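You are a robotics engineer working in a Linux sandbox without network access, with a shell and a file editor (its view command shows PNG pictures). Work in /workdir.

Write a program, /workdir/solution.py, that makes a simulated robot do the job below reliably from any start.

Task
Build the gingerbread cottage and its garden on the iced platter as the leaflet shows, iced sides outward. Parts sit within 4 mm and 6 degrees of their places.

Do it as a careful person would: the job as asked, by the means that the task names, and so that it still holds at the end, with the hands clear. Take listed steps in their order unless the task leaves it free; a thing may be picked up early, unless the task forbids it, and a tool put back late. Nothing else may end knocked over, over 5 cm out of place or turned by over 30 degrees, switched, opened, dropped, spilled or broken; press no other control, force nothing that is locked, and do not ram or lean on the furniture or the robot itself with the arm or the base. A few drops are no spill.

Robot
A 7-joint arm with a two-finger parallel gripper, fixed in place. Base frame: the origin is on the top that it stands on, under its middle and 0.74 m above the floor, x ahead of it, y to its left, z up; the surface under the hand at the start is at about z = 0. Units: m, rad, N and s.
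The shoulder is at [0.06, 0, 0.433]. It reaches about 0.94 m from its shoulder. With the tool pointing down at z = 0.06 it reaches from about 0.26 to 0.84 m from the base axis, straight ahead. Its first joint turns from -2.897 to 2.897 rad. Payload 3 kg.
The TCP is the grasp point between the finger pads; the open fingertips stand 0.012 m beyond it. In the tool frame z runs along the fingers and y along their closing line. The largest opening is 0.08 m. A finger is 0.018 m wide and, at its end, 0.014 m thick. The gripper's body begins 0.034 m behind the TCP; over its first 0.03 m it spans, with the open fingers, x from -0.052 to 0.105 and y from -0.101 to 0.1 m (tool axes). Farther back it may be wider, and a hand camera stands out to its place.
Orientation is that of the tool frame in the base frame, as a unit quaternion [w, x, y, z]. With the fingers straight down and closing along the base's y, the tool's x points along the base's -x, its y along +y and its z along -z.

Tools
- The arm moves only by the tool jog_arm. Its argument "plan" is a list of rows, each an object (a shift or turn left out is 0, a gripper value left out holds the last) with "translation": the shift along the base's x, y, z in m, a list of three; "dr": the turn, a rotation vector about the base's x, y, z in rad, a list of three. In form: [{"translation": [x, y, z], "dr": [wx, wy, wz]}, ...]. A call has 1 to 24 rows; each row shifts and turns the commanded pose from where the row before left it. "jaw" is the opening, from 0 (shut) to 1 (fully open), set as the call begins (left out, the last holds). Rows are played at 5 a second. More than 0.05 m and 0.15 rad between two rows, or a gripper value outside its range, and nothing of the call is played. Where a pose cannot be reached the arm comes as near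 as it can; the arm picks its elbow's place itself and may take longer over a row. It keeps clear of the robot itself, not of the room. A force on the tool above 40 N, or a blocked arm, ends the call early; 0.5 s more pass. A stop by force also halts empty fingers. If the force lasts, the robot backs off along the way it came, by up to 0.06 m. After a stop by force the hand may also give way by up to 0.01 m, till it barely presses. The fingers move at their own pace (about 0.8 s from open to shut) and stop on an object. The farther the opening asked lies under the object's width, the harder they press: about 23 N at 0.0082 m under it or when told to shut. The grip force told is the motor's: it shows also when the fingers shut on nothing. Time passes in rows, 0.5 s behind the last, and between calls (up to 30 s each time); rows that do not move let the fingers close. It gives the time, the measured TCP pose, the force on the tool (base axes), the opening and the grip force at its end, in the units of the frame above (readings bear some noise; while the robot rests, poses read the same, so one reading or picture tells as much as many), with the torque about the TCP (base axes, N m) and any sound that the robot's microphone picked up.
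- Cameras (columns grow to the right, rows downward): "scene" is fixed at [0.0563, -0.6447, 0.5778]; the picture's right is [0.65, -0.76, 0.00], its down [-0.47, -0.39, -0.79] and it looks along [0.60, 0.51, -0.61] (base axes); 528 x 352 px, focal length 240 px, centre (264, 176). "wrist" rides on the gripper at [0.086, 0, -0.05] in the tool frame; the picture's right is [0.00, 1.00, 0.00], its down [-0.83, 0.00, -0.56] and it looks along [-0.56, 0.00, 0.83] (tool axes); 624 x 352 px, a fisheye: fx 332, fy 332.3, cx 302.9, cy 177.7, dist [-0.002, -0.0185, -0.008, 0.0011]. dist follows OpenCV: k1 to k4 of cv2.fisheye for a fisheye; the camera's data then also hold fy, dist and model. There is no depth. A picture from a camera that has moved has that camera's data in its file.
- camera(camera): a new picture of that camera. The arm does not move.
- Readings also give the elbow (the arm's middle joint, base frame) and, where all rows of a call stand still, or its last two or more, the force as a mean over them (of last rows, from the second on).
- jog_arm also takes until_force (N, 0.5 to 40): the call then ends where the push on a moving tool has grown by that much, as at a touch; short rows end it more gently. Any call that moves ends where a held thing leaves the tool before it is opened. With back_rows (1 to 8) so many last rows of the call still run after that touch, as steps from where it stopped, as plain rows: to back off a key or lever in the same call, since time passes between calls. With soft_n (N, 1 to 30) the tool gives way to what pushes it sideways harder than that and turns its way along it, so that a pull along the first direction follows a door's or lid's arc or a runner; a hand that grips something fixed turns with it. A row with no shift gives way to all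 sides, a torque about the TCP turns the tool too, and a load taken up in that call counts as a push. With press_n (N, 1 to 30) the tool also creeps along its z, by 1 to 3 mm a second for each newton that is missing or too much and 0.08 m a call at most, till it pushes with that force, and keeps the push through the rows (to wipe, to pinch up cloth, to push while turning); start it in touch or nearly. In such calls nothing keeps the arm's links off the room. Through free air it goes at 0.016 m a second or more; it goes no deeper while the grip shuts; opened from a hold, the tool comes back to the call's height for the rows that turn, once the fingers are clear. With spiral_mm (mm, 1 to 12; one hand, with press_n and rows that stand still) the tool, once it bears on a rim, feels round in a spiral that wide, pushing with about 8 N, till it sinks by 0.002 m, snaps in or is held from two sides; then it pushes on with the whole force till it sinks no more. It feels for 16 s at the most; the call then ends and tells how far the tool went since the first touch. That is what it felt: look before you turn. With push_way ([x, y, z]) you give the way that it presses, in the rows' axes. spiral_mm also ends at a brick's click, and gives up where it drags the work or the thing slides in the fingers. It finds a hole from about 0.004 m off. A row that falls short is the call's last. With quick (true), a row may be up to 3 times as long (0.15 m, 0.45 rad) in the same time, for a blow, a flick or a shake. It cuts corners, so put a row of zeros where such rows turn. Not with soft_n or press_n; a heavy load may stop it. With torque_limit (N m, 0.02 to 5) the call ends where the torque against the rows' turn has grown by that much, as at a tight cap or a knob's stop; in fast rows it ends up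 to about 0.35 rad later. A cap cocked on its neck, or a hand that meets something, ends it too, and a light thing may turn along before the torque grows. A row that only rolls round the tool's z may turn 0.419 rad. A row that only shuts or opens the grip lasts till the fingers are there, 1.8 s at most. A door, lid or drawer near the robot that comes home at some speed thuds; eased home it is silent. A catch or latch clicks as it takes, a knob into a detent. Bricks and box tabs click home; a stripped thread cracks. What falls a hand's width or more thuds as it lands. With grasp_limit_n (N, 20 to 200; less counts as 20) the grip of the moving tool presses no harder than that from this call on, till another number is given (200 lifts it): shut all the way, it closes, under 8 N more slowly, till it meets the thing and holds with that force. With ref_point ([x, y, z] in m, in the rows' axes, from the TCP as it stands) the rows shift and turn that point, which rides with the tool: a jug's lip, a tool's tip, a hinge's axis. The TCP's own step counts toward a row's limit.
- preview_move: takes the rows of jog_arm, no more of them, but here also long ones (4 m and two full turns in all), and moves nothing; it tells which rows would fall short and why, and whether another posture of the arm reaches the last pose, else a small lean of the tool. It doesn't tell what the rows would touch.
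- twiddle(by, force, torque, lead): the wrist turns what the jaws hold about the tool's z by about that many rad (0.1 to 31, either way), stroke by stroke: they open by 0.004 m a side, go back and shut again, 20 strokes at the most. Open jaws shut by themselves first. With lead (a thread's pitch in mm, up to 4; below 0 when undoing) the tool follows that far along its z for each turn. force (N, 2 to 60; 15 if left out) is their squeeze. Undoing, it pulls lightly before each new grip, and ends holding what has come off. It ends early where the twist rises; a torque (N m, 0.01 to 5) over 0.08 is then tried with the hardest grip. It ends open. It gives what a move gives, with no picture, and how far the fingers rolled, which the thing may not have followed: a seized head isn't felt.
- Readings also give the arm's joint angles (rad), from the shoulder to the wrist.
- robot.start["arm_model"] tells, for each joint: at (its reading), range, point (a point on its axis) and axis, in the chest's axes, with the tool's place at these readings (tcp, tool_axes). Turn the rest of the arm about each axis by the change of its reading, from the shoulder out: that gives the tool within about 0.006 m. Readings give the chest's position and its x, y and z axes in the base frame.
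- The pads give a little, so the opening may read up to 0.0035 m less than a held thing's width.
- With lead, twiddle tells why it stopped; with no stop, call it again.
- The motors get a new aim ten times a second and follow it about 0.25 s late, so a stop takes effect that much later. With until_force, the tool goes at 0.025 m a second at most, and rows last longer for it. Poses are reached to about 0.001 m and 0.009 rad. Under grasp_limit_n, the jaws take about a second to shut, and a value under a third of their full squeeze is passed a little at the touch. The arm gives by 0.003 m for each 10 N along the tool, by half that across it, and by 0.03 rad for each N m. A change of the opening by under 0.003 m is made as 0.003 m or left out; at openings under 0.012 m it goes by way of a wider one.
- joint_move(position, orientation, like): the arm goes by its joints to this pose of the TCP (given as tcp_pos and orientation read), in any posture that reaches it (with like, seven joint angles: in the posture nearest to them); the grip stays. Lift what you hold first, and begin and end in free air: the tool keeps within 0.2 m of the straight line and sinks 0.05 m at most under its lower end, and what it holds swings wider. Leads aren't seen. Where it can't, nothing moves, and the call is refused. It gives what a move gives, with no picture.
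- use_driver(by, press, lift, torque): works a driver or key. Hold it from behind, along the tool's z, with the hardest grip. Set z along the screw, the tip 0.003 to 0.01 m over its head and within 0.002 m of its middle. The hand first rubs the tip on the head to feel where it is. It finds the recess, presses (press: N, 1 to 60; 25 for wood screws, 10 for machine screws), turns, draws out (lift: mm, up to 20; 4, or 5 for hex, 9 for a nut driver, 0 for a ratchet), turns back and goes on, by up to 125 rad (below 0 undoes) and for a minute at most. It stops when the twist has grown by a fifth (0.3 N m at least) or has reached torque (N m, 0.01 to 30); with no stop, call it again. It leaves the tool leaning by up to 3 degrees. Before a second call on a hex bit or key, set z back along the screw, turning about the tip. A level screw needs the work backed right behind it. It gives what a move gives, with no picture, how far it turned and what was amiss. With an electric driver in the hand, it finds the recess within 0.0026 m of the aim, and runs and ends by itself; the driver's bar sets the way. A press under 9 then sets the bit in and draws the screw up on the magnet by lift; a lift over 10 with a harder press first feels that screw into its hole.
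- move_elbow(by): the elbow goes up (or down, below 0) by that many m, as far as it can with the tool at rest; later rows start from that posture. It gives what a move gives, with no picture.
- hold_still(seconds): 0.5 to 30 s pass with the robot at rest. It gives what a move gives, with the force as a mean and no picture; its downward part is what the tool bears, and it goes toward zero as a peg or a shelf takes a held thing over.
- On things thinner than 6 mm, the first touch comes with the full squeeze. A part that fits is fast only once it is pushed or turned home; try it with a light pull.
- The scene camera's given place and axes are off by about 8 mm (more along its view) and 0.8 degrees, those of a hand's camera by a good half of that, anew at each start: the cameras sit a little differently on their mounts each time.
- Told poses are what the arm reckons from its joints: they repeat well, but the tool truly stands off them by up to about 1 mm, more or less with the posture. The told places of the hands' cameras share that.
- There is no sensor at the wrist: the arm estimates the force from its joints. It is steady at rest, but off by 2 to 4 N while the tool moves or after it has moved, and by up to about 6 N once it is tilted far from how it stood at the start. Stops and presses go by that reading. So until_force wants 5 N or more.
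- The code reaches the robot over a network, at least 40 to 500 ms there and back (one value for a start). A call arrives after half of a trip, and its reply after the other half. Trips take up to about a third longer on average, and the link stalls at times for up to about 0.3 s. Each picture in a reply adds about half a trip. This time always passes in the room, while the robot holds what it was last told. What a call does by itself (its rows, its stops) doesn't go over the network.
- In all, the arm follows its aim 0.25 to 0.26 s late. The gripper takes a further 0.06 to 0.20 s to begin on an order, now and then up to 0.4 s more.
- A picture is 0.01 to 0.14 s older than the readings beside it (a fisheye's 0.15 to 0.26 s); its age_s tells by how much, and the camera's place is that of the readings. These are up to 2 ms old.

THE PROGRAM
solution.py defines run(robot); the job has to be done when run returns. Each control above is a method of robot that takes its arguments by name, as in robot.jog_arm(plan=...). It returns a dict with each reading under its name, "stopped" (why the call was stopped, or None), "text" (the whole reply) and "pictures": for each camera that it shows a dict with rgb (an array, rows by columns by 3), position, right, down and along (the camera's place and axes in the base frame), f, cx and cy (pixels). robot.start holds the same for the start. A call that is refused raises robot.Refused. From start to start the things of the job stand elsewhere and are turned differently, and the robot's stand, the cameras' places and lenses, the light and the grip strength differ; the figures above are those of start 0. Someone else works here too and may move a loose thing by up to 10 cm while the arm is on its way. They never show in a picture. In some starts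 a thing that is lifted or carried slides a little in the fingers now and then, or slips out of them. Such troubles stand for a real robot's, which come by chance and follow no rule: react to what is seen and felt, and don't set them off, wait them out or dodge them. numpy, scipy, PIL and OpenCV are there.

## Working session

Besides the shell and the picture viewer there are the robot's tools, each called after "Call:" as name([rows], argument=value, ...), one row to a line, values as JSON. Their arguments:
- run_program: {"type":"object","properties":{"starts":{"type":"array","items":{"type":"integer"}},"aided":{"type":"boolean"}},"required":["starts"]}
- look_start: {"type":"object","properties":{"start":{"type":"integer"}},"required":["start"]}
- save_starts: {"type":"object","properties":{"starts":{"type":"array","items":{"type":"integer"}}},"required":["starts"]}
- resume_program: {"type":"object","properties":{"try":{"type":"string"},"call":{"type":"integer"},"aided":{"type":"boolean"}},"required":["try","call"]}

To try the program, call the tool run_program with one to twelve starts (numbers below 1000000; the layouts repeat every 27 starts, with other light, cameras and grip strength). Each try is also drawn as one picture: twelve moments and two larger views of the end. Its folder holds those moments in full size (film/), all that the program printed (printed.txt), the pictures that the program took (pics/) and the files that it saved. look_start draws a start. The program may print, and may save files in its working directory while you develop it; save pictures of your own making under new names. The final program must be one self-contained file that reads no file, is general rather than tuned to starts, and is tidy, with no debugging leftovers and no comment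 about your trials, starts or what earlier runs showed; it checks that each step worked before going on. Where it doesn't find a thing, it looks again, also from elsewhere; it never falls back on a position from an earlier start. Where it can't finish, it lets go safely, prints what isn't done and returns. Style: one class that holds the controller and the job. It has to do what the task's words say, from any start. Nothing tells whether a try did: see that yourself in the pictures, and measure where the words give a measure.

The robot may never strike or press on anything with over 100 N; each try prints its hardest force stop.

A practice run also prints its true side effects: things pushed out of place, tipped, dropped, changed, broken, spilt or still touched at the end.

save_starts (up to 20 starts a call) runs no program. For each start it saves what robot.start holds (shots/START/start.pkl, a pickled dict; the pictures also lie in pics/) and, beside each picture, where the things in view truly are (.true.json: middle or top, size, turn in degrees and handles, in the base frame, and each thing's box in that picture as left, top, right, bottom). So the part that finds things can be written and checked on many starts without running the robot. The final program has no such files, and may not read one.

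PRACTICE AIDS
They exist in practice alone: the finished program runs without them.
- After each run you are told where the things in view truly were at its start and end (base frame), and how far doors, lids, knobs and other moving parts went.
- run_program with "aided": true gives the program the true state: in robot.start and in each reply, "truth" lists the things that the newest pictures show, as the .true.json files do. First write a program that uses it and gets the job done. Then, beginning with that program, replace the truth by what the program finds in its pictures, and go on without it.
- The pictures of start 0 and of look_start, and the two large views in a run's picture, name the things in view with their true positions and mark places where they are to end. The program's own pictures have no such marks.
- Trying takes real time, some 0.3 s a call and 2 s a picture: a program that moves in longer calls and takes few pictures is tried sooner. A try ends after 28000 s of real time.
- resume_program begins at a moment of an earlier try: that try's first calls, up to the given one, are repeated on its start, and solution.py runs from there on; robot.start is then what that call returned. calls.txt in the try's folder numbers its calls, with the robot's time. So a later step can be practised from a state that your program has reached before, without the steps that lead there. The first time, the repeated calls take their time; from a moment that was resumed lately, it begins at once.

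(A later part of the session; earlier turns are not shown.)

```bash
cd /workdir; cat src/c_search.py; sed -n 1,330p src/d_class.py
```

```text
# ---------------------------------------------------------------- searching

def spot_platter(view):
    """The platter's rough pose from the pattern of its icing beads, and how well that fits."""
    cell, count, half = 4.0, 150, 42
    white = np.float32(view.rgb.min(-1)) + 2
    white = ramp(cv2.GaussianBlur(white, (0, 0), 1) / cv2.GaussianBlur(white, (0, 0), 10), 1.2, 2).astype(np.float32)
    steps = np.arange(-count, count + 1) * cell
    xs, ys = np.meshgrid(steps + view.pose[0, 3], steps + view.pose[1, 3], indexing="ij")
    pixels = project(view, np.stack([xs, ys, np.full_like(xs, 29)], -1))
    top_view = cv2.GaussianBlur((read(white, pixels) * in_picture(view, pixels)).astype(np.float32), (0, 0), 1)
    best = (-1, None)
    for yaw in range(0, 360, 2):
        pattern = np.zeros((2 * half + 1, 2 * half + 1), np.float32)
        np.add.at(pattern, tuple((np.round(carry_points(frame(yaw=yaw), BEADS)[:, :2] / cell).astype(int) + half).T), 1)
        pattern = cv2.GaussianBlur(pattern, (0, 0), 1.2)
        score = cv2.matchTemplate(top_view, pattern, cv2.TM_CCOEFF_NORMED)
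        score *= cv2.matchTemplate(top_view, pattern, cv2.TM_CCORR) > 0.1 * pattern.sum()
        i, j = np.unravel_index(score.argmax(), score.shape)
        if score[i, j] > best[0]:
            best = (score[i, j], frame(xs[i + half, j + half], ys[i + half, j + half], 0, yaw))
    return best


def sight_platter(view, guess):
    """The platter as one view shows it, fitted from a guess at its pose."""
    seen = Record(shape=platter(), pose=guess)
    for reaches in ((14, 10, 6, 4), (6, 4, 3, 2, 2)):
        fit([view], [(seen, [8, 8, 8, 0.02, 0.02, 0.02])], [], reaches, (0, 0))
    return seen


def board_colour_in(view, platter_pose):
    beside = [(x, y, BOARD_TOP) for x in range(-80, 81, 10) for y in (-160, 160)] + [(115, y, BOARD_TOP) for y in range(-130, 131, 10)]
    pixels = project(view, carry_points(platter_pose, beside))
    return np.array([np.median(read(view.rgb[..., k], pixels[in_picture(view, pixels)])) for k in range(3)])


def colour_masks(view):
    """Which pixels may show a part of each colour."""
    red = np.log(view.tone[..., 0] / view.tone[..., 1])
    dough = view.like[DOUGH] > 0.3
    dough |= ndimage.binary_closing(dough, np.ones((9, 9))) & (view.like[BOARD] > 0.5)
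    white = (view.like[PALE] > 0.4) & (view.tone[..., 2] > 0.6) & (red < 0.27)
    masks = {DOUGH: dough, ICING: white, YELLOW: view.like[YELLOW] > 0.3, PINK: view.like[PINK] > 0.3}
    return {colour: cv2.dilate(cv2.morphologyEx(mask.astype(np.uint8), cv2.MORPH_CLOSE, np.ones((5, 5))), np.ones((2, 2)))
            for colour, mask in masks.items()}


def carve(views, known, leaflet, corner, size, cell=3.0):
    """For each colour, the cells of a box that look so from all sides and are not explained by known bodies."""
    counts = np.ceil(np.array(size) / cell).astype(int)
    points = carry_points(np.float32(corner), np.indices(counts, np.float32).reshape(3, -1).T * cell)
    colours = (DOUGH, ICING, YELLOW, PINK)
    misses, fresh = np.zeros((2, len(colours), len(points)), np.int8)
    for view in views:
        depth, owner, shown = render(view, known + [hand_in(view)])
        backed = (owner >= 0) & (render(view, [leaflet])[0] > depth)
        depth = ndimage.minimum_filter(depth, 3)
        masks = colour_masks(view)
        explained = [ndimage.binary_dilation(np.isin(shown, (colour, GREEN)) | ~backed, iterations=2) for colour in colours]
        gleam = (view.like[PALE] > 0.4) | (view.like[BOARD] > 0.5)
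        gleam = (gleam & (view.tone[..., 2] > 0.8))[::2, ::2] & np.isin(shown, (BOARD, WALNUT, DOUGH))
        excused = [ndimage.binary_dilation(gleam) & (colour != ICING) for colour in colours]
        for alive in np.array_split(np.flatnonzero((misses < 2).any(0)), 16):
            pixels = project(view, points[alive])
            alive, (us, vs) = alive[in_picture(view, pixels)], np.round(pixels[in_picture(view, pixels)]).astype(int).T
            seen = norm(points[alive] - view.pose[:3, 3], axis=1) < depth[vs // 2, us // 2] + 2
            for k, colour in enumerate(colours):
                misses[k, alive] += seen & (masks[colour][vs, us] == 0) & ~excused[k][vs // 2, us // 2]
                fresh[k, alive] += seen & (masks[colour][vs, us] > 0) & ~explained[k][vs // 2, us // 2]
    full = np.float32((misses == 0) & (fresh >= 2)) + np.float32((misses == 1) & (fresh >= 4)) / 2
    grids = [np.pad(grid.reshape(counts)[1:-2, 1:-2, 1:-2], (1, 2)) for grid in full]
    return Record(corner=corner, cell=cell, grids=dict(zip(colours, grids)))


@lru_cache(maxsize=None)
def probes(name):
    """Points in a part's middle plane: inside it, with their colours, and just outside its outline."""
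    body = KINDS[name].shape
    step = 2 if len(body.solids) < 3 and KINDS[name].colour != DOUGH else 3
    points = np.array([(0, y, z) for y in np.arange(-78, 79, step) for z in np.arange(-9, 129, step)], float)
    depths = np.array([depth_inside([s], points) for s in body.solids])
    inside, outside = np.flatnonzero(depths.max(0) > 1.5), np.flatnonzero((depths.max(0) < -2.5) & (depths.max(0) > -7))
    outside = outside[points[outside, 2] > 10] if KINDS[name].rack else outside
    inside, outside = (np.random.default_rng(0).permutation(some)[:110] for some in (inside, outside))
    return points[inside], np.array([s.colour for s in body.solids])[depths.argmax(0)[inside]], points[outside]


def seek(name, hull, upright, rng, tried=()):
    """The pose in which a part fills the carved cells best, other than the tried ones: a random search that narrows down."""
    inside, colours, outside = probes(name)
    main, centre = KINDS[name].colour, KINDS[name].shape.centre
    grids = {colour: ndimage.uniform_filter(hull.grids[colour], 2, origin=-1) for colour in np.unique(colours)}
    cells = np.argwhere(hull.grids[main] == 1) * hull.cell
    if not len(cells):
        return 0, None

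    def filled(colour, points):
        index = (points / hull.cell).astype(int)
        return grids[colour][tuple(np.clip(index[..., k], 0, grids[colour].shape[k] - 1) for k in range(3))].mean(1)

    def rate(turns, places):
        at = lambda points: np.einsum("nij,pj->npi", turns, points - centre, optimize=True) + places[:, None]
        score = np.mean([filled(c, at(inside[colours == c])) for c in grids], axis=0) - filled(main, at(outside))
        for pose in (inv(hull.corner) @ pose for pose in tried):
            alike = (abs(turns[:, :, 0] @ pose[:3, 0]) > 0.95) & (turns[:, :, 2] @ pose[:3, 2] > 0.95)
            score[alike & (norm(places - carry_points(pose, centre), axis=1) < 20)] = -1
        return score

    count, free = 20000, not upright
    angles = np.c_[rng.uniform(0, 360, count), rng.choice([0, 90, -90, 45, -45], count) + rng.normal(0, 15, count),
                   rng.choice([0, 0, 0, 45, -45, 90, -90, 180], count)]
    turns = Rotation.from_euler("ZYX", angles * (1, free, free), degrees=True)
    places = cells[rng.integers(len(cells), size=count)] - turns.apply(rng.choice(inside[colours == main], count) - centre)
    in_rack = upright and KINDS[name].rack is not None
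    if in_rack:
        places[:, 2] = centre[2] + BOARD_TOP
    for spread in np.geomspace(6, 0.7, 12):
        scores = np.concatenate([rate(turns[i:i + 2000].as_matrix(), places[i:i + 2000]) for i in range(0, len(places), 2000)])
        order = np.argsort(-scores)
        distinct = order[np.sort(np.unique(np.round(places[order] / (4 * spread)), axis=0, return_index=True)[1])]
        parents = np.repeat(distinct[:50], 40)
        noise = rng.normal(0, spread, (len(parents), 6)) * [1, 1, not in_rack, free, free, 1]
        noise[::40] = 0
        turns = Rotation.from_rotvec(noise[:, 3:] / KINDS[name].shape.radius) * turns[parents]
        places = places[parents] + noise[:, :3]
    pose = frame(*places[0])
    pose[:3, :3] = turns[0].as_matrix()
    return scores.max(), hull.corner @ pose @ frame(*-centre)


def erase(hull, body, margin):
    for grid in hull.grids.values():
        cells = np.argwhere(grid > 0)
        near = depth_inside(body.shape.solids, carry_points(inv(body.pose) @ hull.corner, cells * hull.cell)) > -margin
        grid[tuple(cells[near].T)] = 0


def iced_side(part, views, bodies):
    """+1 or -1: which face of a part shows the thin white lines."""
    inside = np.array(list(product([0], np.arange(-55, 56, 2.0), np.arange(14, 112, 2.0))))
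    inside = inside[depth_inside(part.shape.solids, inside) > 3.5]
    samples = {1: [], -1: []}
    for view, side in product(views, samples):
        sight = carry_points(part.pose, inside + [4.5 * side, 0, 0]) - view.pose[:3, 3]
        pixels = project(view, view.pose[:3, 3] + sight)
        clear = cast(view.pose[:3, 3], unit(sight), bodies + [hand_in(view)])[0] > norm(sight, axis=1)
        clear &= in_picture(view, pixels) & (unit(sight) @ part.pose[:3, 0] * side < -0.2)
        blue = view.tone[..., 2]
        samples[side] += list(read(blue / cv2.morphologyEx(blue, cv2.MORPH_OPEN, np.ones((7, 7))), pixels[clear]) > 2.2)
    white = {side: (np.sum(found) + 0.03 * 100) / (len(found) + 100) for side, found in samples.items()}
    return 1 if white[1] >= white[-1] else -1


def fit_lollipop(part, views, floor):
    """A lollipop's pose in the hole with that floor, from the outline of its head however dented; None if it isn't there."""
    head, angles, sights = part.shape.solids[0], np.radians(np.arange(0, 360, 7.5)), []
    compass = np.array([np.cos(angles), np.sin(angles)])
    for view in views:
        mask = cv2.resize(view.like[head.colour], None, fx=3, fy=3) > 0.5
        pixels, patch = (np.argwhere(mask)[:, ::-1] - 1) / 3, ndimage.label(cv2.dilate(np.uint8(mask), np.ones((5, 5))))[0][mask]
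        near = patch[norm(pixels - project(view, floor + HEAD * UP), axis=1) < 70]
        if len(near) > 1500:
            sights.append((view, (pixels[patch == np.bincount(near).argmax()] @ compass).max(0)))

    def pose_of(x):
        off = np.r_[x[:2], 0]
        play = unit(off) * min(norm(off), PLAY)
        return twist(np.r_[play, np.cross(UP, off - play) / (HEAD - RIM)], floor + RIM * UP) @ frame(*floor, yaw=x[2])

    def misfit(x):
        thinning, blur, lift = x[3:]
        corners = carry_points(pose_of(x), head.corners * (0.7 + thinning, 1, 1)) + lift * UP
        return np.concatenate([(project(view, corners) @ compass).max(0) + blur - extent for view, extent in sights] + [x[3:] / (0.1, 0.4, 0.3)])

    best = min((least_squares(misfit, [0, 0, yaw, 0, 0, 0], loss="soft_l1", f_scale=0.4) for yaw in range(0, 180, 30)), key=lambda found: found.cost)
    return pose_of(best.x) if sights and np.median(abs(best.fun)) < 1.5 and norm(best.x[:2]) < 20 else None


# ---------------------------------------------------------------- the controller and the job

class Dropped(Exception):
    """The held part has left the fingers."""


class Stuck(Exception):
    """A move or a grip did not work out; the step may be tried again."""


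FIXED = np.zeros(6)
LOOSE = np.array([4, 4, 4, 0.07, 0.07, 0.07])
TRIES = 16  # actions that one step of the leaflet may take
PATIENCE = 4  # how often the same trouble may come up in one step
GAIN = 2
STROKES = 10  # strokes that one action may take to stand a lollipop up
PRESS = 2.5  # how far the fingertips bear down on it, for a few newtons
BACK = 45.0  # how far the hand draws back to be clear of a part
SAG = 16.0  # room kept under a carried part, in case it slides in the fingers
COMFORT = 520.0  # distance from the shoulder's axis at which the hand turns most freely


def slack_of(part, upright):
    return LOOSE * (1, 1, 0.02 if upright and KINDS[part.name].rack else 1, not upright, not upright, 1)


class CottageBuilder:
    def __init__(self, robot):
        self.robot = robot
        self.rng = np.random.default_rng(0)
        self.mount = np.eye(4)  # the hand camera's true pose in its told frame
        self.offset = np.zeros(3)  # from the tool's told place to where the camera's told place puts it
        self.arm_error = np.eye(4)  # takes the told pose of the tool to its true one, hereabouts
        self.platter = self.leaflet = self.held = self.board_colour = None
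        self.furniture, self.racks, self.parts = [], [], []
        start, model = robot.start, robot.start["arm_model"]
        chest = frame(*np.array(start["chest position"]) * 1000)
        chest[:3, :3] = np.array(start["chest axes"]).T
        self.home_joints, self.limits = np.array(model["at"]), np.array(model["range"])
        self.pivots = carry_points(chest, np.array(model["point"]) * 1000)
        self.axes = unit(np.array(model["axis"]) @ chest[:3, :3].T)
        self.crosses = np.array([np.cross(np.eye(3), axis) for axis in self.axes])
        self.home_tool = frame(*np.array(model["tcp"]) * 1000)
        self.home_tool[:3, :3] = np.array(model["tool_axes"]).T
        self.home_tool = chest @ self.home_tool
        self.note(start)
        self.camera_to_tool = inv(make_view(start["pictures"]["wrist"], self.mount).told) @ self.told

    # ------------------------------------------------------------ the arm's geometry

    def forward(self, joints):
        """The tool's pose, and a point on and the direction of each joint's axis."""
        angles = (joints - self.home_joints)[:, None, None]
        turns = np.eye(3) + np.sin(angles) * self.crosses + (1 - np.cos(angles)) * self.crosses @ self.crosses
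        link, points, axes = np.eye(4), np.empty((7, 3)), np.empty((7, 3))
        for i in range(7):
            points[i], axes[i] = link[:3, :3] @ self.pivots[i] + link[:3, 3], link[:3, :3] @ self.axes[i]
            link[:3, :3] = link[:3, :3] @ turns[i]
            link[:3, 3] = points[i] - link[:3, :3] @ self.pivots[i]
        return link @ self.home_tool, points, axes

    def inverse(self, pose, joints):
        """Joint angles near the given ones for a pose, and how far they keep from their limits (rad)."""
        low, high = self.limits.T
        for count in range(60):
            tool, points, axes = self.forward(joints)
            error = np.r_[(pose[:3, 3] - tool[:3, 3]) / 1000, 0.3 * cv2.Rodrigues(pose[:3, :3] @ tool[:3, :3].T)[0].ravel()]
            jacobian = np.r_[np.cross(axes, tool[:3, 3] - points).T / 1000, 0.3 * axes.T]
            pseudo = jacobian.T @ inv(jacobian @ jacobian.T + 1e-4 * np.eye(6))
            ease = -0.6 * ((2 * joints - low - high) / (high - low)) ** 7 - 0.1 * joints * (np.arange(7) == 2)
            step = pseudo @ error + (ease - pseudo @ jacobian @ ease) * (count < 50)
            if abs(step).max() < 1e-3:
                break
            joints = np.clip(joints + step * min(1, 0.4 / abs(step).max()), low, high)
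        elbow_bend, elbow_swing = joints[3] - 0.47, 1 - abs(joints[2])
        return joints, min((joints - low).min(), (high - joints).min(), elbow_bend, elbow_swing) if norm(error) < 1e-3 else -1

    def posture(self, pose):
        heading = np.arctan2(pose[1, 3], pose[0, 3] - self.pivots[0, 0])
        return max((self.inverse(pose, np.array([heading, 0.3, 0, 2, 0, 0.8, roll])) for roll in (-2.6, -0.8, 1)),
                   key=lambda found: found[1])

    def reachable(self, pose, spare=0.08):
        joints, margin = self.posture(pose)
        return margin > spare and self.arm_room(joints) > 5

    # ------------------------------------------------------------ keeping clear

    def scenery(self, without=None):
        return self.furniture + self.racks + [p for p in self.parts if p.found and p is not self.held and p is not without]

    def obstacles(self, without=None):
        return self.scenery(without) + ([self.leaflet] if self.leaflet else [])

    def room(self, tool, enough, opening=None, without=None, laden=False):
        """How far the hand at that pose (if laden, with what it holds) is from everything else, up to enough."""
        movers = [Record(shape=fingers(round(min(80, opening or self.opening))), pose=tool), Record(shape=PALM, pose=tool)]
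        if laden and self.held:
            movers += [Record(shape=self.held.shape, pose=shifted(tool @ self.held.in_hand, -UP * sag)) for sag in (0, SAG)]
        return clearance(movers, self.obstacles(without), enough)

    def arm_room(self, joints):
        points = self.forward(joints)[1]
        links = [Record(shape=ARM_LINK, pose=frame(*(points[5] + (points[3] - points[5]) * k))) for k in (0, 0.25, 0.5)]
        return clearance(links, self.obstacles(), 20)

    def route(self, start, goal, spin=0.0):
        """Poses from start to goal, turning by about spin, and no higher than it takes to clear everything."""
        swing = Rotation.from_rotvec(turn_between(start, goal))
        yaw = 2 * np.arctan2(*swing.as_quat()[2:])
        yaw += 2 * np.pi * np.round((spin - yaw) / (2 * np.pi))
        lean = (Rotation.from_rotvec(-yaw * UP) * swing).as_rotvec()
        count = int(max(1, np.ceil(max(norm(goal[:2, 3] - start[:2, 3]) / 15, abs(yaw) / 0.12, norm(lean) / 0.1))))
        margin = 12 if not self.held else 30 if self.held.slid else 9
        poses = []
        for share in np.linspace(0, 1, count + 1):
            pose = twist(np.r_[0, 0, 0, share * yaw * UP]) @ twist(np.r_[0, 0, 0, share * lean]) @ start
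            pose[:3, 3] = np.r_[(start + share * (goal - start))[:2, 3], min(start[2, 3], goal[2, 3])]
            while (room := self.room(pose, margin, laden=True)) < margin:
                pose[2, 3] += max(3, margin - room)
            poses.append(pose)
        heights = ndimage.maximum_filter1d([pose[2, 3] for pose in poses], 3)
        heights[0], heights[-1] = max(heights[0], start[2, 3]), max(heights[-1], goal[2, 3])
        heights = np.minimum(np.maximum.accumulate(heights), np.maximum.accumulate(heights[::-1])[::-1])
        for pose, height in zip(poses, heights):
            pose[2, 3] = height
        return poses + [goal]

    # ------------------------------------------------------------ moving

    def note(self, reply):
        self.aim = self.told = frame(*np.array(reply["tcp_pos"]) * 1000 + self.offset)
        self.told[:3, :3] = Rotation.from_quat(np.roll(reply["orientation"], -1)).as_matrix()
        self.joints, self.opening, self.squeeze = np.array(reply["joint angles"]), reply["opening"] * 1000, reply["gripper_force"]

    @property
    def tool(self):
        return self.arm_error @ self.told

    def grips(self, hold):
        return max(0.45 * hold.width, hold.width - 8) < self.opening < hold.width + 3.5 and self.squeeze > 0.8

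    def act(self, control, **arguments):
        """Runs a control of the robot; tells whether it ran to its end."""
        try:
            reply = control(**arguments)
        except self.robot.Refused as refusal:
            raise Stuck(str(refusal)) from refusal
        self.note(reply)
        if self.held and not self.grips(self.held.grip):
            part, self.held = self.held, None
            back = (part.taken_from - self.tool)[:3, 3]
            part.pose, part.found = shifted(self.tool @ part.in_hand, back * min(1, 55 / norm(back))), False
            raise Dropped("it slipped from the fingers")
        return not reply["stopped"]

    def follow(self, poses, step=40, **options):
        """Takes the tool through the poses at up to step mm a row; tells whether nothing stopped it."""
        rows, aim = [], self.aim
        for pose in poses:
            pose = inv(self.arm_error) @ pose
            move = motion(aim, pose)
            if abs(move).max() > 1e-6:
                count = int(np.ceil(max(norm(move[:3]) / step, norm(move[3:]) / min(0.14, step / 100))))
                rows += [{"translation": list(move[:3] / count / 1000), "dr": list(move[3:] / count)}] * count
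            aim = pose
        rows += [{}] * (1 if rows else 3)
        if not all(self.act(self.robot.jog_arm, plan=rows[i:i + 24], **options) for i in range(0, len(rows), 24)):
            return False
        distance, angle = gap(self.told, aim)
        if distance < 1.5 and angle < 0.8:  # the joints' own play is not worth chasing in full
            self.aim = twist(0.6 * motion(self.told, aim), self.told[:3, 3]) @ self.told
        return True

    def set_jaws(self, opening):
        if abs(min(opening, 80) - self.opening) > 3:
            self.follow([], jaw=min(1.0, opening / 80))

    def slide_to(self, goal, spin=0.0):
        self.follow(self.route(self.tool, goal, spin), 20 if self.held else 40)
        distance, angle = gap(self.tool, goal)
        return distance < 5 and angle < 3

    def perch(self, pose, joints, height):
        """A pose well above the given one that the same posture reaches, and its joint angles."""
        pose = shifted(pose, UP * max(0, height - pose[2, 3]))
        outward = pose[:2, 3] - self.pivots[0, :2]
        for radius in np.linspace(max(norm(outward), 330), COMFORT, 12):
            pose[:2, 3] = self.pivots[0, :2] + unit(outward) * radius
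            found, margin = self.inverse(pose, joints)
            if margin > 0.06:
                break
        return pose, found

    def hop(self, joints, splits=3):
        """Goes to these joint angles, in shorter moves where a long one is refused."""
        pose = self.forward(joints)[0]
        try:
            self.act(self.robot.joint_move, position=list(pose[:3, 3] / 1000), like=list(joints),
                     orientation=list(np.roll(Rotation.from_matrix(pose[:3, :3]).as_quat(), 1)))
        except Stuck:
            if not splits:
                raise
            self.hop((self.joints + joints) / 2, splits - 1)
            self.hop(joints, splits - 1)

    def swing_to(self, goal, joints):
        """Goes up, changes the arm's posture by its joints and comes down at the goal."""
        for count, height in product((2, 3, 5), range(230, 520, 55)):
            (start, first), (_, last) = self.perch(self.tool, self.joints, height), self.perch(goal, joints, height)
            stops = [self.perch(self.forward(angles)[0], angles, height)[1] for angles in np.linspace(first, last, count)[1:-1]] + [last]
            if all(self.room(self.forward(angles)[0], 35, laden=True) >= 35
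                   for leg in zip([first] + stops, stops) for angles in np.linspace(*leg, 13)):
                if gap(self.tool, start)[0] > 5:
                    self.slide_to(start)
                for stop in stops:
                    self.hop(stop)
                break
        return self.slide_to(goal)

    def joints_for(self, goal):
        """Joint angles for a pose: near the present ones, unless another posture has much more to spare."""
        (joints, margin), (near, near_margin) = self.posture(goal), self.inverse(goal, self.joints)
        return near if near_margin > min(0.25, margin - 0.05) else joints

    def travel(self, goal):
        """Takes the hand to a pose in free air."""
        joints = self.joints_for(goal)
        change = joints - self.joints
        if (self.held or abs(change).max() < 0.8) and self.slide_to(goal, change[0] + change[2] - change[6]):
            return
        if not self.swing_to(goal, joints):
            raise Stuck("the hand did not get to where it should")

    # ------------------------------------------------------------ looking

    def look(self):
        view = make_view(self.robot.camera(camera="wrist")["pictures"]["wrist"], self.mount)
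        view.fingers, view.hand, view.to_tool = fingers(round(self.opening)), self.told, inv(view.pose) @ self.told
        return view if self.board_colour is None else classify(view, self.board_colour)

    def look_from(self, eye, target):
        """A picture of target from eye, or from as near to it as the arm gets."""
        outward = eye[:2] - self.pivots[0, :2]
        for pull in np.linspace(0, 1, 9):
            at = eye + np.r_[unit(outward) * (COMFORT - norm(outward)), 60] * pull
            along, options = unit(target - at), []
            for heading in np.radians([0, 90, 180, 270]):
                right = unit(np.cross(self.platter.pose[:3, :2] @ [np.cos(heading), np.sin(heading)], along))
                camera = frame(*at)
                camera[:3, :3] = np.array([right, np.cross(along, right), along]).T
                tool = camera @ self.camera_to_tool
                if tool[2, 2] < -0.72 and self.room(tool, 25) >= 25 and self.reachable(tool, 0.2):
                    options.append(tool)
            if options:
                with suppress(Stuck):
                    self.travel(min(options, key=lambda tool: norm(self.joints_for(tool) - self.joints)))
                break
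        return self.look()

    def on_platter(self, *point):
        return carry_points(self.platter.pose, point)

    def find_platter(self):
        """Looks down from several places till the platter's beads show."""
        self.follow([shifted(self.tool, UP * max(0, 400 - self.tool[2, 3]))], jaw=0.3)
        for radius, heading in product((500, 380, 620), (10, 45, -25, 80, -60)):
            self.travel(frame(yaw=heading) @ frame(radius, 0, 420, pitch=205))
            view = self.look()
            score, pose = spot_platter(view)
            if score > 0.35:
                colour = board_colour_in(view, pose)
                found = sight_platter(classify(view, colour), pose)
                if found.share > 0.4 and found.matched > 150:
                    self.platter, self.board_colour = found, colour
                    return
        raise Stuck("the iced platter was not found")

    def calibrate(self):
        """Finds how the camera sits on the hand, and the platter's exact pose, from views all round it."""
        rough = self.platter.pose
        rough = frame(*rough[:2, 3], 0, np.degrees(np.arctan2(rough[1, 0], rough[0, 0])))
        self.furniture = [self.platter, Record(shape=shape([box((-120, 200), (-390, 390), (0, BOARD_TOP), BOARD, 8)]), pose=rough),
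                          Record(shape=shape([box((-600, 210), (-600, 600), (-40, 0), OTHER, 50)]), pose=rough)]
        self.leaflet = Record(shape=LEAFLET_ROOM, pose=rough)
        beads, sightings, views = BEADS[::7], [], []
        for heading, lean, distance in ((0, 15, 270), (-90, 40, 220), (90, 40, 220), (180, 15, 220), (180, 45, 230)):
            tools = [rough @ frame(10, 0, PLATTER_TOP, heading) @ frame(pitch=less - lean) @ frame(z=distance, yaw=90, roll=180)
                     @ self.camera_to_tool for less in (0, 12, 24)]
            with suppress(Stuck, StopIteration):
                self.travel(next(filter(self.reachable, tools)))
            view = self.look()
            seen = max((sight_platter(view, guess) for guess in (rough, spot_platter(view)[1])), key=lambda seen: seen.share)
            if seen.share > 0.55:
                views.append(view)
                sightings.append(carry_points(inv(view.told) @ seen.pose, beads))
        if len(views) < 3:
            raise Stuck("the platter was not seen well enough")

        def misfit(x):
            where = carry_points(rough @ twist(x[6:]), beads)
            return np.concatenate([(carry_points(view.told @ twist(x[:6]), seen) - where).ravel() / 2.5
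                                   for view, seen in zip(views, sightings)]
                                  + [x / [5, 5, 5, 0.01, 0.01, 0.01, 50, 50, 0.5, 0.002, 0.002, 1]])

        x = least_squares(misfit, np.zeros(12), x_scale=np.repeat([1, 0.005, 1, 0.005], 3)).x
        self.mount = twist(x[:6])
        for body in self.furniture:
            body.pose = rough @ twist(x[6:])
        rows = np.concatenate([np.c_[view.hand[:3, :3], np.eye(3)] for view in views] + [0.3 * np.eye(6)[3:]])
        apart = np.concatenate([(view.told - view.hand)[:3, 3] for view in views] + [np.zeros(3)])
        self.offset = np.linalg.lstsq(rows, apart, rcond=None)[0][3:]
        self.aim = self.told = shifted(self.told, self.offset)
        for view in views:
            view.pose = view.told @ self.mount
            view.to_tool = inv(view.pose) @ shifted(view.hand, self.offset)
        self.board_colour = board_colour_in(views[0], self.platter.pose)
        return [classify(view, self.board_colour) for view in views]

    def views_round(self, x, y, turn=0):
        """Pictures of a spot (in the platter's frame) from above and from four sides."""
        target = self.on_platter(x, y, 30)
        eyes = [frame(x, y, 0, turn) @ [dx, dy, z, 1] for dx, dy, z in
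                ((-150, -60, 310), (-40, 130, 300), (0, 0, 340), (50, -130, 300), (160, 50, 280))]
        return [self.look_from(self.on_platter(*eye[:3]), target) for eye in eyes]

    def best_match(self, candidates, views, upright):
        """Fits (part, pose) candidates to the views; gives the part that matches best its pose, and returns it."""
```

```bash
cd /workdir; sed -n 330,620p src/d_class.py
```

```text
        """Fits (part, pose) candidates to the views; gives the part that matches best its pose, and returns it."""
        fits = []
        for part, part.pose in candidates:
            rack = [Record(shape=KINDS[part.name].rack, pose=part.pose)] if upright and KINDS[part.name].rack else []
            fit(views, [(part, slack_of(part, upright))], self.scenery(part) + rack, (8, 6, 4, 3, 2), (0, 0))
            sunk = -clearance([part], self.scenery(part), 0)
            fits.append((part.matched * part.share * (1 - ramp(sunk, 2, 12)), part, part.matched, part.share, part.pose))
        _, part, part.matched, part.share, part.pose = max(fits, key=lambda found: found[0])
        return part

    def recognise(self, views, upright):
        """Gives the parts that are not yet found the poses in which the views show them."""
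        corner, size = (frame(-125, -395), (330, 790, 145)) if upright else (frame(-230, -500), (460, 1000, 180))
        hull = carve(views, self.scenery(), self.leaflet, self.platter.pose @ corner, size)
        for body in self.scenery()[len(self.furniture):]:
            erase(hull, body, 3)
        tried, guesses, fresh = {name: [] for name in KINDS}, {}, []
        while kinds := {part.name: part for part in self.parts if not part.found and len(tried[part.name]) < 7}:
            guesses = {name: guesses.get(name) or seek(name, hull, upright, self.rng, tried[name]) for name in kinds}
            name = max(kinds, key=lambda n: (guesses[n][0] - 0.2) * KINDS[n].shape.radius ** 0.5)
            best, pose = guesses.pop(name)
            if best < 0.25:
                break
            poses = [pose]
            while len(poses) < (2 if upright else 6) and (
                    rival := seek(name, hull, upright, self.rng, tried[name] + poses))[0] > 0.7 * best:
                poses.append(rival[1])
            alike = [part for part in kinds.values() if KINDS[part.name].rack is KINDS[name].rack and upright] or [kinds[name]]
            last = [] if upright or kinds[name].pose is None else [kinds[name].pose]
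            part = self.best_match(product(alike, poses + last), views, upright)
            part.found = part.share > 0.33 and part.matched > 60
            if part.found:
                fresh.append(part)
                erase(hull, part, 9)
                guesses = {name: (score, pose) for name, (score, pose) in guesses.items() if pose is not None
                           and norm(carry_points(pose, KINDS[name].shape.centre) - centre_of(part)) > 70}
            else:
                tried[name] += poses + [pose]
        return self.confirm(fresh, views, upright)

    def confirm(self, fresh, views, upright):
        """Adjusts the views and freshly found parts to each other; keeps those that then match, each the right way round."""
        racks = {part: Record(shape=KINDS[part.name].rack, pose=part.pose) for part in fresh if upright and KINDS[part.name].rack}
        known = [self.platter] + [part for part in self.parts if part.found and part not in fresh]
        fit(views, [(body, FIXED) for body in known] + [(part, slack_of(part, upright)) for part in fresh],
            self.furniture[1:] + self.racks + list(racks.values()), drift=(1.0, 0.003))
        for part in fresh:
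            part.found, part.views = (part.share > 0.42, []) if upright else (part.share > 0.5, list(views))
            if part.found and part in racks:
                racks[part].pose = part.pose
                self.racks.append(racks[part])
        fresh = [part for part in fresh if part.found]
        for first, second in combinations(fresh, 2):
            if {first.name, second.name} in LOOK_ALIKES:
                self.tell_apart(first, second, views)
        for part in fresh:
            if part.name == "candy stick":
                part.pose = rolled_upright(part)
            if not KINDS[part.name].two_faced and iced_side(part, views, self.scenery()) < 0:
                part.pose = part.pose @ frame(yaw=180)
            if part.home is None:
                part.home = part.pose
        return fresh

    def tell_apart(self, first, second, views):
        """Lets two parts of like outline change places if the ground shows through them so."""
        vote = 0
        for view, sign in product(views, (1, -1)):
            shown = render(view, self.scenery() + [hand_in(view)])[2]
            first.pose, second.pose = second.pose, first.pose
            open_here = np.isin(shown, (BOARD, WALNUT, OTHER)) & (render(view, self.scenery() + [hand_in(view)])[2] == DOUGH)
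            covered = np.where(shown == BOARD, view.like[BOARD][::2, ::2], view.like[DOUGH][::2, ::2]) - 0.5
            vote += sign * covered[open_here].sum()
        if vote > 0:
            first.pose, second.pose = second.pose, first.pose

    def survey(self, views):
        """Finds every part of the kit on the board."""
        self.parts = [Record(name=name, shape=sort.shape, pose=None, found=False, place=None, home=None, gripped=False, views=[], missed=[])
                      for name, sort in KINDS.items() for _ in range(sort.count)]
        for turn in (0, 90):
            views = views + self.views_round(40, 280, turn) + self.views_round(40, -280, turn)
            for upright in (True, True, False)[:3 if turn else 2]:
                self.recognise(views, upright)
                if all(part.found for part in self.parts):
                    return

    def track_platter(self, views):
        """Follows the platter, with what stands on it, where it has been pushed."""
        views = [view for view in views if norm((view.pose - self.platter.pose)[:2, 3]) < 200]
        if len(views) < 3:
            return
        for pose in chain([self.platter.pose], (spot_platter(view)[1] for view in views)):
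            seen = Record(shape=self.platter.shape, pose=pose)
            fit(views, [(seen, [8, 8, 0, 0, 0, 0.03])], self.scenery()[1:], (12, 8, 5, 3, 2), (0, 0))
            if seen.share > 0.45 or seen.expected < 400:
                break
        if seen.share > 0.45 and seen.matched > 400 and max(gap(seen.pose, self.platter.pose, bead)[0] for bead in BEADS) > 2:
            push = seen.pose @ inv(self.platter.pose)
            for body in [self.platter] + [part for part in self.parts if part.place]:
                body.pose = push @ body.pose

    def review(self, views):
        """Holds all known parts against the views, and looks closer at those that do not match."""
        self.track_platter(views)
        known = [part for part in self.parts if part.found]
        fit(views, [(body, FIXED) for body in [self.platter] + known], self.furniture[1:] + self.racks, (5, 3, 2))
        for part in [part for part in known if part.expected > 100 and part.share < 0.3]:
            with suppress(Stuck):
                self.inspect(part)

    def spot_of(self, part):
        return carry_points(inv(self.platter.pose), centre_of(part))[:2]

    def find_again(self, part):
        """Searches for a part round where it was last, and then all over the board."""
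        self.follow([shifted(self.tool, UP * max(0, 200 - self.tool[2, 3]))], 10)
        self.set_jaws(25)
        last = np.zeros(2) if part.pose is None else self.spot_of(part)
        turn = self.rng.uniform(0, 90)
        for spot in sorted([last, (40, 0), (40, 280), (40, -280), (-150, 0)], key=lambda spot: norm(last - spot)):
            views = self.views_round(*spot, turn)
            self.review(views)
            if fresh := self.recognise(views, False):
                views += self.views_round(*self.spot_of(fresh[0]), turn + 90)
                for glimpsed in fresh:
                    glimpsed.found = False
                self.recognise(views, False)
            if part.found:
                return
        raise Stuck(f"the {part.name} was not found")

    def register(self, views, part=None):
        """Learns the arm's error hereabouts from the platter and what stands on it; with part, measures that too."""
        anchors = [self.platter] + [p for p in self.parts if p.place and p is not part]
        others = [body for body in self.scenery(part) if not any(body is anchor for anchor in anchors)]
        if self.held:
            others.append(Record(shape=self.held.shape, pose=self.told @ self.held.in_hand))
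        fit(views, [(body, FIXED) for body in anchors] + ([(part, LOOSE)] if part else []), others,
            (12, 8, 5, 3, 2, 2) if part else (6, 4, 3, 2))
        self.arm_error = views[-1].pose @ inv(views[-1].told @ self.mount)

    def locate(self, part, views):
        """Measures a part's pose in new views and in those taken since it was last touched."""
        for other in self.parts:
            other.views = other.views + views if other is part else []
        pose, floor = None, self.hole_of(part)
        if floor is not None and not self.plumb(part):
            self.register(part.views)
            pose = fit_lollipop(part, part.views, floor)
        if pose is None:
            self.refit(part, views)
        else:
            part.pose = pose
        if part.place and not self.sits(part, part.place):
            part.place = None

    def refit(self, part, views):
        """Fits a part to its views.  One that was set at its place is only taken to have left it if another pose matches clearly better."""
        before = part.pose
        self.register(part.views, part)
        if part.share < 0.7:
            guesses = [frame(z=7, pitch=pitch, roll=roll) @ frame(z=-7) for pitch, roll in product((-19, -10, 0, 10, 19), (-11, 0, 11))]
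            guesses += [frame(y=y) for y in (-18, -9, 9, 18)]
            self.best_match(product([part], [part.pose] + [before @ guess for guess in guesses]), part.views, False)
            self.register(part.views, part)
        stayed = Record(shape=part.shape, pose=before)
        for body in (stayed, part):
            fit(views, [(body, FIXED)], self.scenery(part), ())
        if part.place and part.matched * part.share <= 1.6 * stayed.matched * stayed.share and stayed.share > 0.22:
            part.pose = before
        elif part.share < (0.37 if part.pose[2, 2] > 0.9 else 0.5):
            part.pose, part.found, part.place, part.views = before, False, None, []
            raise Stuck(f"the {part.name} is not where it was")
        elif (floor := self.hole_of(part)) is not None and self.plumb(part):
            part.pose = twist(np.r_[0, 0, 0, np.cross(part.pose[:3, 2], UP)], carry_points(part.pose, HEAD * UP)) @ part.pose
            part.pose[2, 3] = floor[2]

    def hole_of(self, part):
        """The middle of the floor of the hole that a lollipop stands in, or None."""
        floors = [self.on_platter(*spot, PLATTER_TOP) for spot in GUMDROPS] + [r.pose[:3, 3] for r in self.racks if r.shape is HOLDER]
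        if KINDS[part.name].rack is HOLDER and part.pose[2, 2] > 0.9:
            return next((floor for floor in floors if norm(floor - part.pose[:3, 3]) < 6), None)

    @staticmethod
    def plumb(part):
        """Whether a lollipop still balances in its hole as it was laid out; once it leans, it leans far."""
        return not part.gripped and part.pose[2, 2] > np.cos(np.radians(4.5))

    def inspect(self, part):
        """Measures a part's pose from above."""
        face, foot = part.pose[:3, 0] * (1 if part.pose[2, 0] > -0.3 else -1), part.pose[:3, 1]
        eyes = [centre_of(part) + 185 * unit(UP + out * face + along * foot) for out, along in ((0.45, -0.45), (0.45, 0.45), (-0.3, 0))]
        part.views = []
        self.locate(part, [self.look_from(eye, centre_of(part)) for eye in eyes])

    def measure(self, part, hold):
        """Measures a part's pose from both sides of where the hand takes it."""
        views = []
        for side in sorted((-55, 55), key=lambda y: gap(self.tool, part.pose @ hold.pose @ frame(y=y))[0]):
            for back, rise in ((55, 0), (55, 30), (80, 40), (60, 80), (100, 80)):
                pose = shifted(part.pose @ hold.pose @ frame(y=side, z=-back), UP * rise)
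                if self.room(pose, 12) >= 12 and self.reachable(pose):
                    self.travel(pose)
                    views.append(self.look())
                    break
            else:
                views.append(self.look_from(centre_of(part) + 200 * UP + side * (part.pose @ hold.pose)[:3, 1], centre_of(part)))
        self.locate(part, views)

    # ------------------------------------------------------------ picking and placing

    def has_room(self, part, tool, opening):
        return (tool[2, 2] < -0.3 and self.room(tool, 1, opening, part) > -0.5
                and all(self.room(tool @ frame(z=-back), 2, opening, part) > 0.5 for back in (15, 30, BACK)))

    def can_hold(self, part, hold, *spots):
        """Whether the hand gets to and away from the part at these spots with that grip; each spot keeps the answers."""
        tests = (lambda tool: self.has_room(part, tool, hold.width + 9),
                 lambda tool: self.reachable(tool) and self.reachable(tool @ frame(z=-BACK), 0.05))
        for (stage, test), spot in product(enumerate(tests), spots):
            if (hold, stage) not in spot.holds:
                spot.holds[hold, stage] = test(spot.pose @ hold.pose)
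            if not spot.holds[hold, stage]:
                return False
        return True

    def transfer(self, part, start, holds, goals):
        """The best and most upright of the grips that takes a part from start to one of the goals, and that goal; or None."""
        options = [(hold.cost + round((start.pose[2] + goal.pose[2]) @ hold.pose[:, 2], 1), hold, goal) for hold in holds
                   if start.pose[2] @ hold.pose[:, 2] < -0.3 for goal in goals if goal.pose[2] @ hold.pose[:, 2] < -0.3]
        return next(((hold, goal) for _, hold, goal in sorted(options, key=lambda option: option[0])
                     if self.can_hold(part, hold, start, goal)), None)

    def goals(self, part, target):
        turn = self.platter.pose[:3, :3]
        return [place(part.name, self.platter.pose @ target.pose @ frame(yaw=yaw), target.depth, turn @ target.way, target.above)
                for yaw in (0, 180)[:1 + KINDS[part.name].two_faced]]

    def rests(self, part):
        """The ways in which a part can stand in the free racks, or else lie where it was found."""
        if not KINDS[part.name].rack:
            yield place(part.name, part.home, 5)
        taken = [centre_of(p)[:2] for p in self.parts if p.found and p is not part]
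        free = [rack for rack in self.racks if rack.shape is KINDS[part.name].rack
                and all(norm(spot - rack.pose[:2, 3]) > 30 for spot in taken)]
        yaws = range(0, 360, 30 if KINDS[part.name].rack is HOLDER else 180)
        for rack, roll, yaw in product(sorted(free, key=lambda rack: gap(rack.pose, part.pose)[0]), KINDS[part.name].rolls, yaws):
            corners = carry_points(frame(roll=roll), part.shape.corners)
            seat = frame(0, -(corners[:, 1].min() + corners[:, 1].max()) / 2, -corners[:, 2].min(), roll=roll)
            yield place(part.name, rack.pose @ frame(yaw=yaw) @ seat, rack.shape.high[2])

    def beds(self, part):
        """Level spots on the board, the platter or empty racks where a part can lie flat, the nearer ones first."""
        eye = self.on_platter(0, 0, 1e4)
        rays = unit(self.on_platter(*product(range(-190, 205, 3), range(-460, 460, 3), [0])) - eye)
        depth, owner, _ = cast(eye, rays, self.obstacles(part))
        ground = eye + rays * depth[:, None] + np.outer(owner >= len(self.furniture + self.racks), 50 * UP)
        flat = frame(pitch=-90 * np.sign(part.pose[2, 0])) @ frame(*-part.shape.cloud.mean(0))
        spots = [self.platter.pose @ frame(*spot) for spot in product(range(-80, 161, 20), range(-330, 331, 30), [0], range(0, 360, 30))]
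        compass = [[1, 1, 0, -1, -1, -1, 0, 1], [0, 1, 1, 1, 0, -1, -1, -1]]
        for spot in sorted(spots, key=lambda spot: norm(spot[:3, 3] - centre_of(part)) + self.rng.uniform(0, 150)):
            near = ground[(abs(ground[:, :2] - spot[:2, 3]) < part.shape.radius).all(1)]
            under = near[depth_inside(part.shape.solids, carry_points(inv(spot @ flat), near) * (0, 1, 1)) > -3]
            top = under[:, 2].max()
            if top < 40 and ((under[under[:, 2] > top - 2.5, :2] - spot[:2, 3]) @ compass).max(0).min() > 10:
                yield place(part.name, shifted(spot @ flat, UP * (top + 4 - spot[2, 3])), 3)

    def to_bed(self, part, here, holds, ends):
        """A grip across the rim, and a clear spot to lay the part on from which a leaning grip raises it to one of the ends."""
        across = list(islice((hold for hold in holds if not hold.by_faces and self.can_hold(part, hold, here)), 30))
        side = np.sign(part.pose[2, 0])
        raising = list(islice((hold for hold in grips_of(part.name) if across and -0.85 < side * hold.pose[0, 2] < -0.5
                               and (side * carry_points(hold.pose, PALM.corners)[:, 0]).min() > -2
                               and any(self.can_hold(part, hold, end) for end in ends)), 3))
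        for bed in self.beds(part) if raising else ():
            around = [place(part.name, shifted(bed.pose, off), 0) for off in product((3, -3), (3, -3), [0])]
            if any(self.can_hold(part, hold, *around) for hold in raising) and (found := self.transfer(part, here, across, [bed])):
                return found

    def plan(self, part, goals):
        """A grip and where to take the part with it: to a goal, or else to a rack or a clear spot for a better grip."""
        here, grips = place(part.name, part.pose, 0), grips_of(part.name)
        if found := self.transfer(part, here, [hold for hold in KINDS[part.name].grips if hold not in part.missed], goals):
            return found
        holds = [hold for hold in grips if hold not in part.missed and self.has_room(part, part.pose @ hold.pose, hold.width + 9)]
        firm = [hold for hold in grips if hold.by_faces and hold.cost < 2]
        ends, passed, rests = goals, [], list(self.rests(part))
        while holds and ends:
            if found := self.transfer(part, here, holds, ends) or passed and self.to_bed(part, here, holds, passed + ends):
                return found
```

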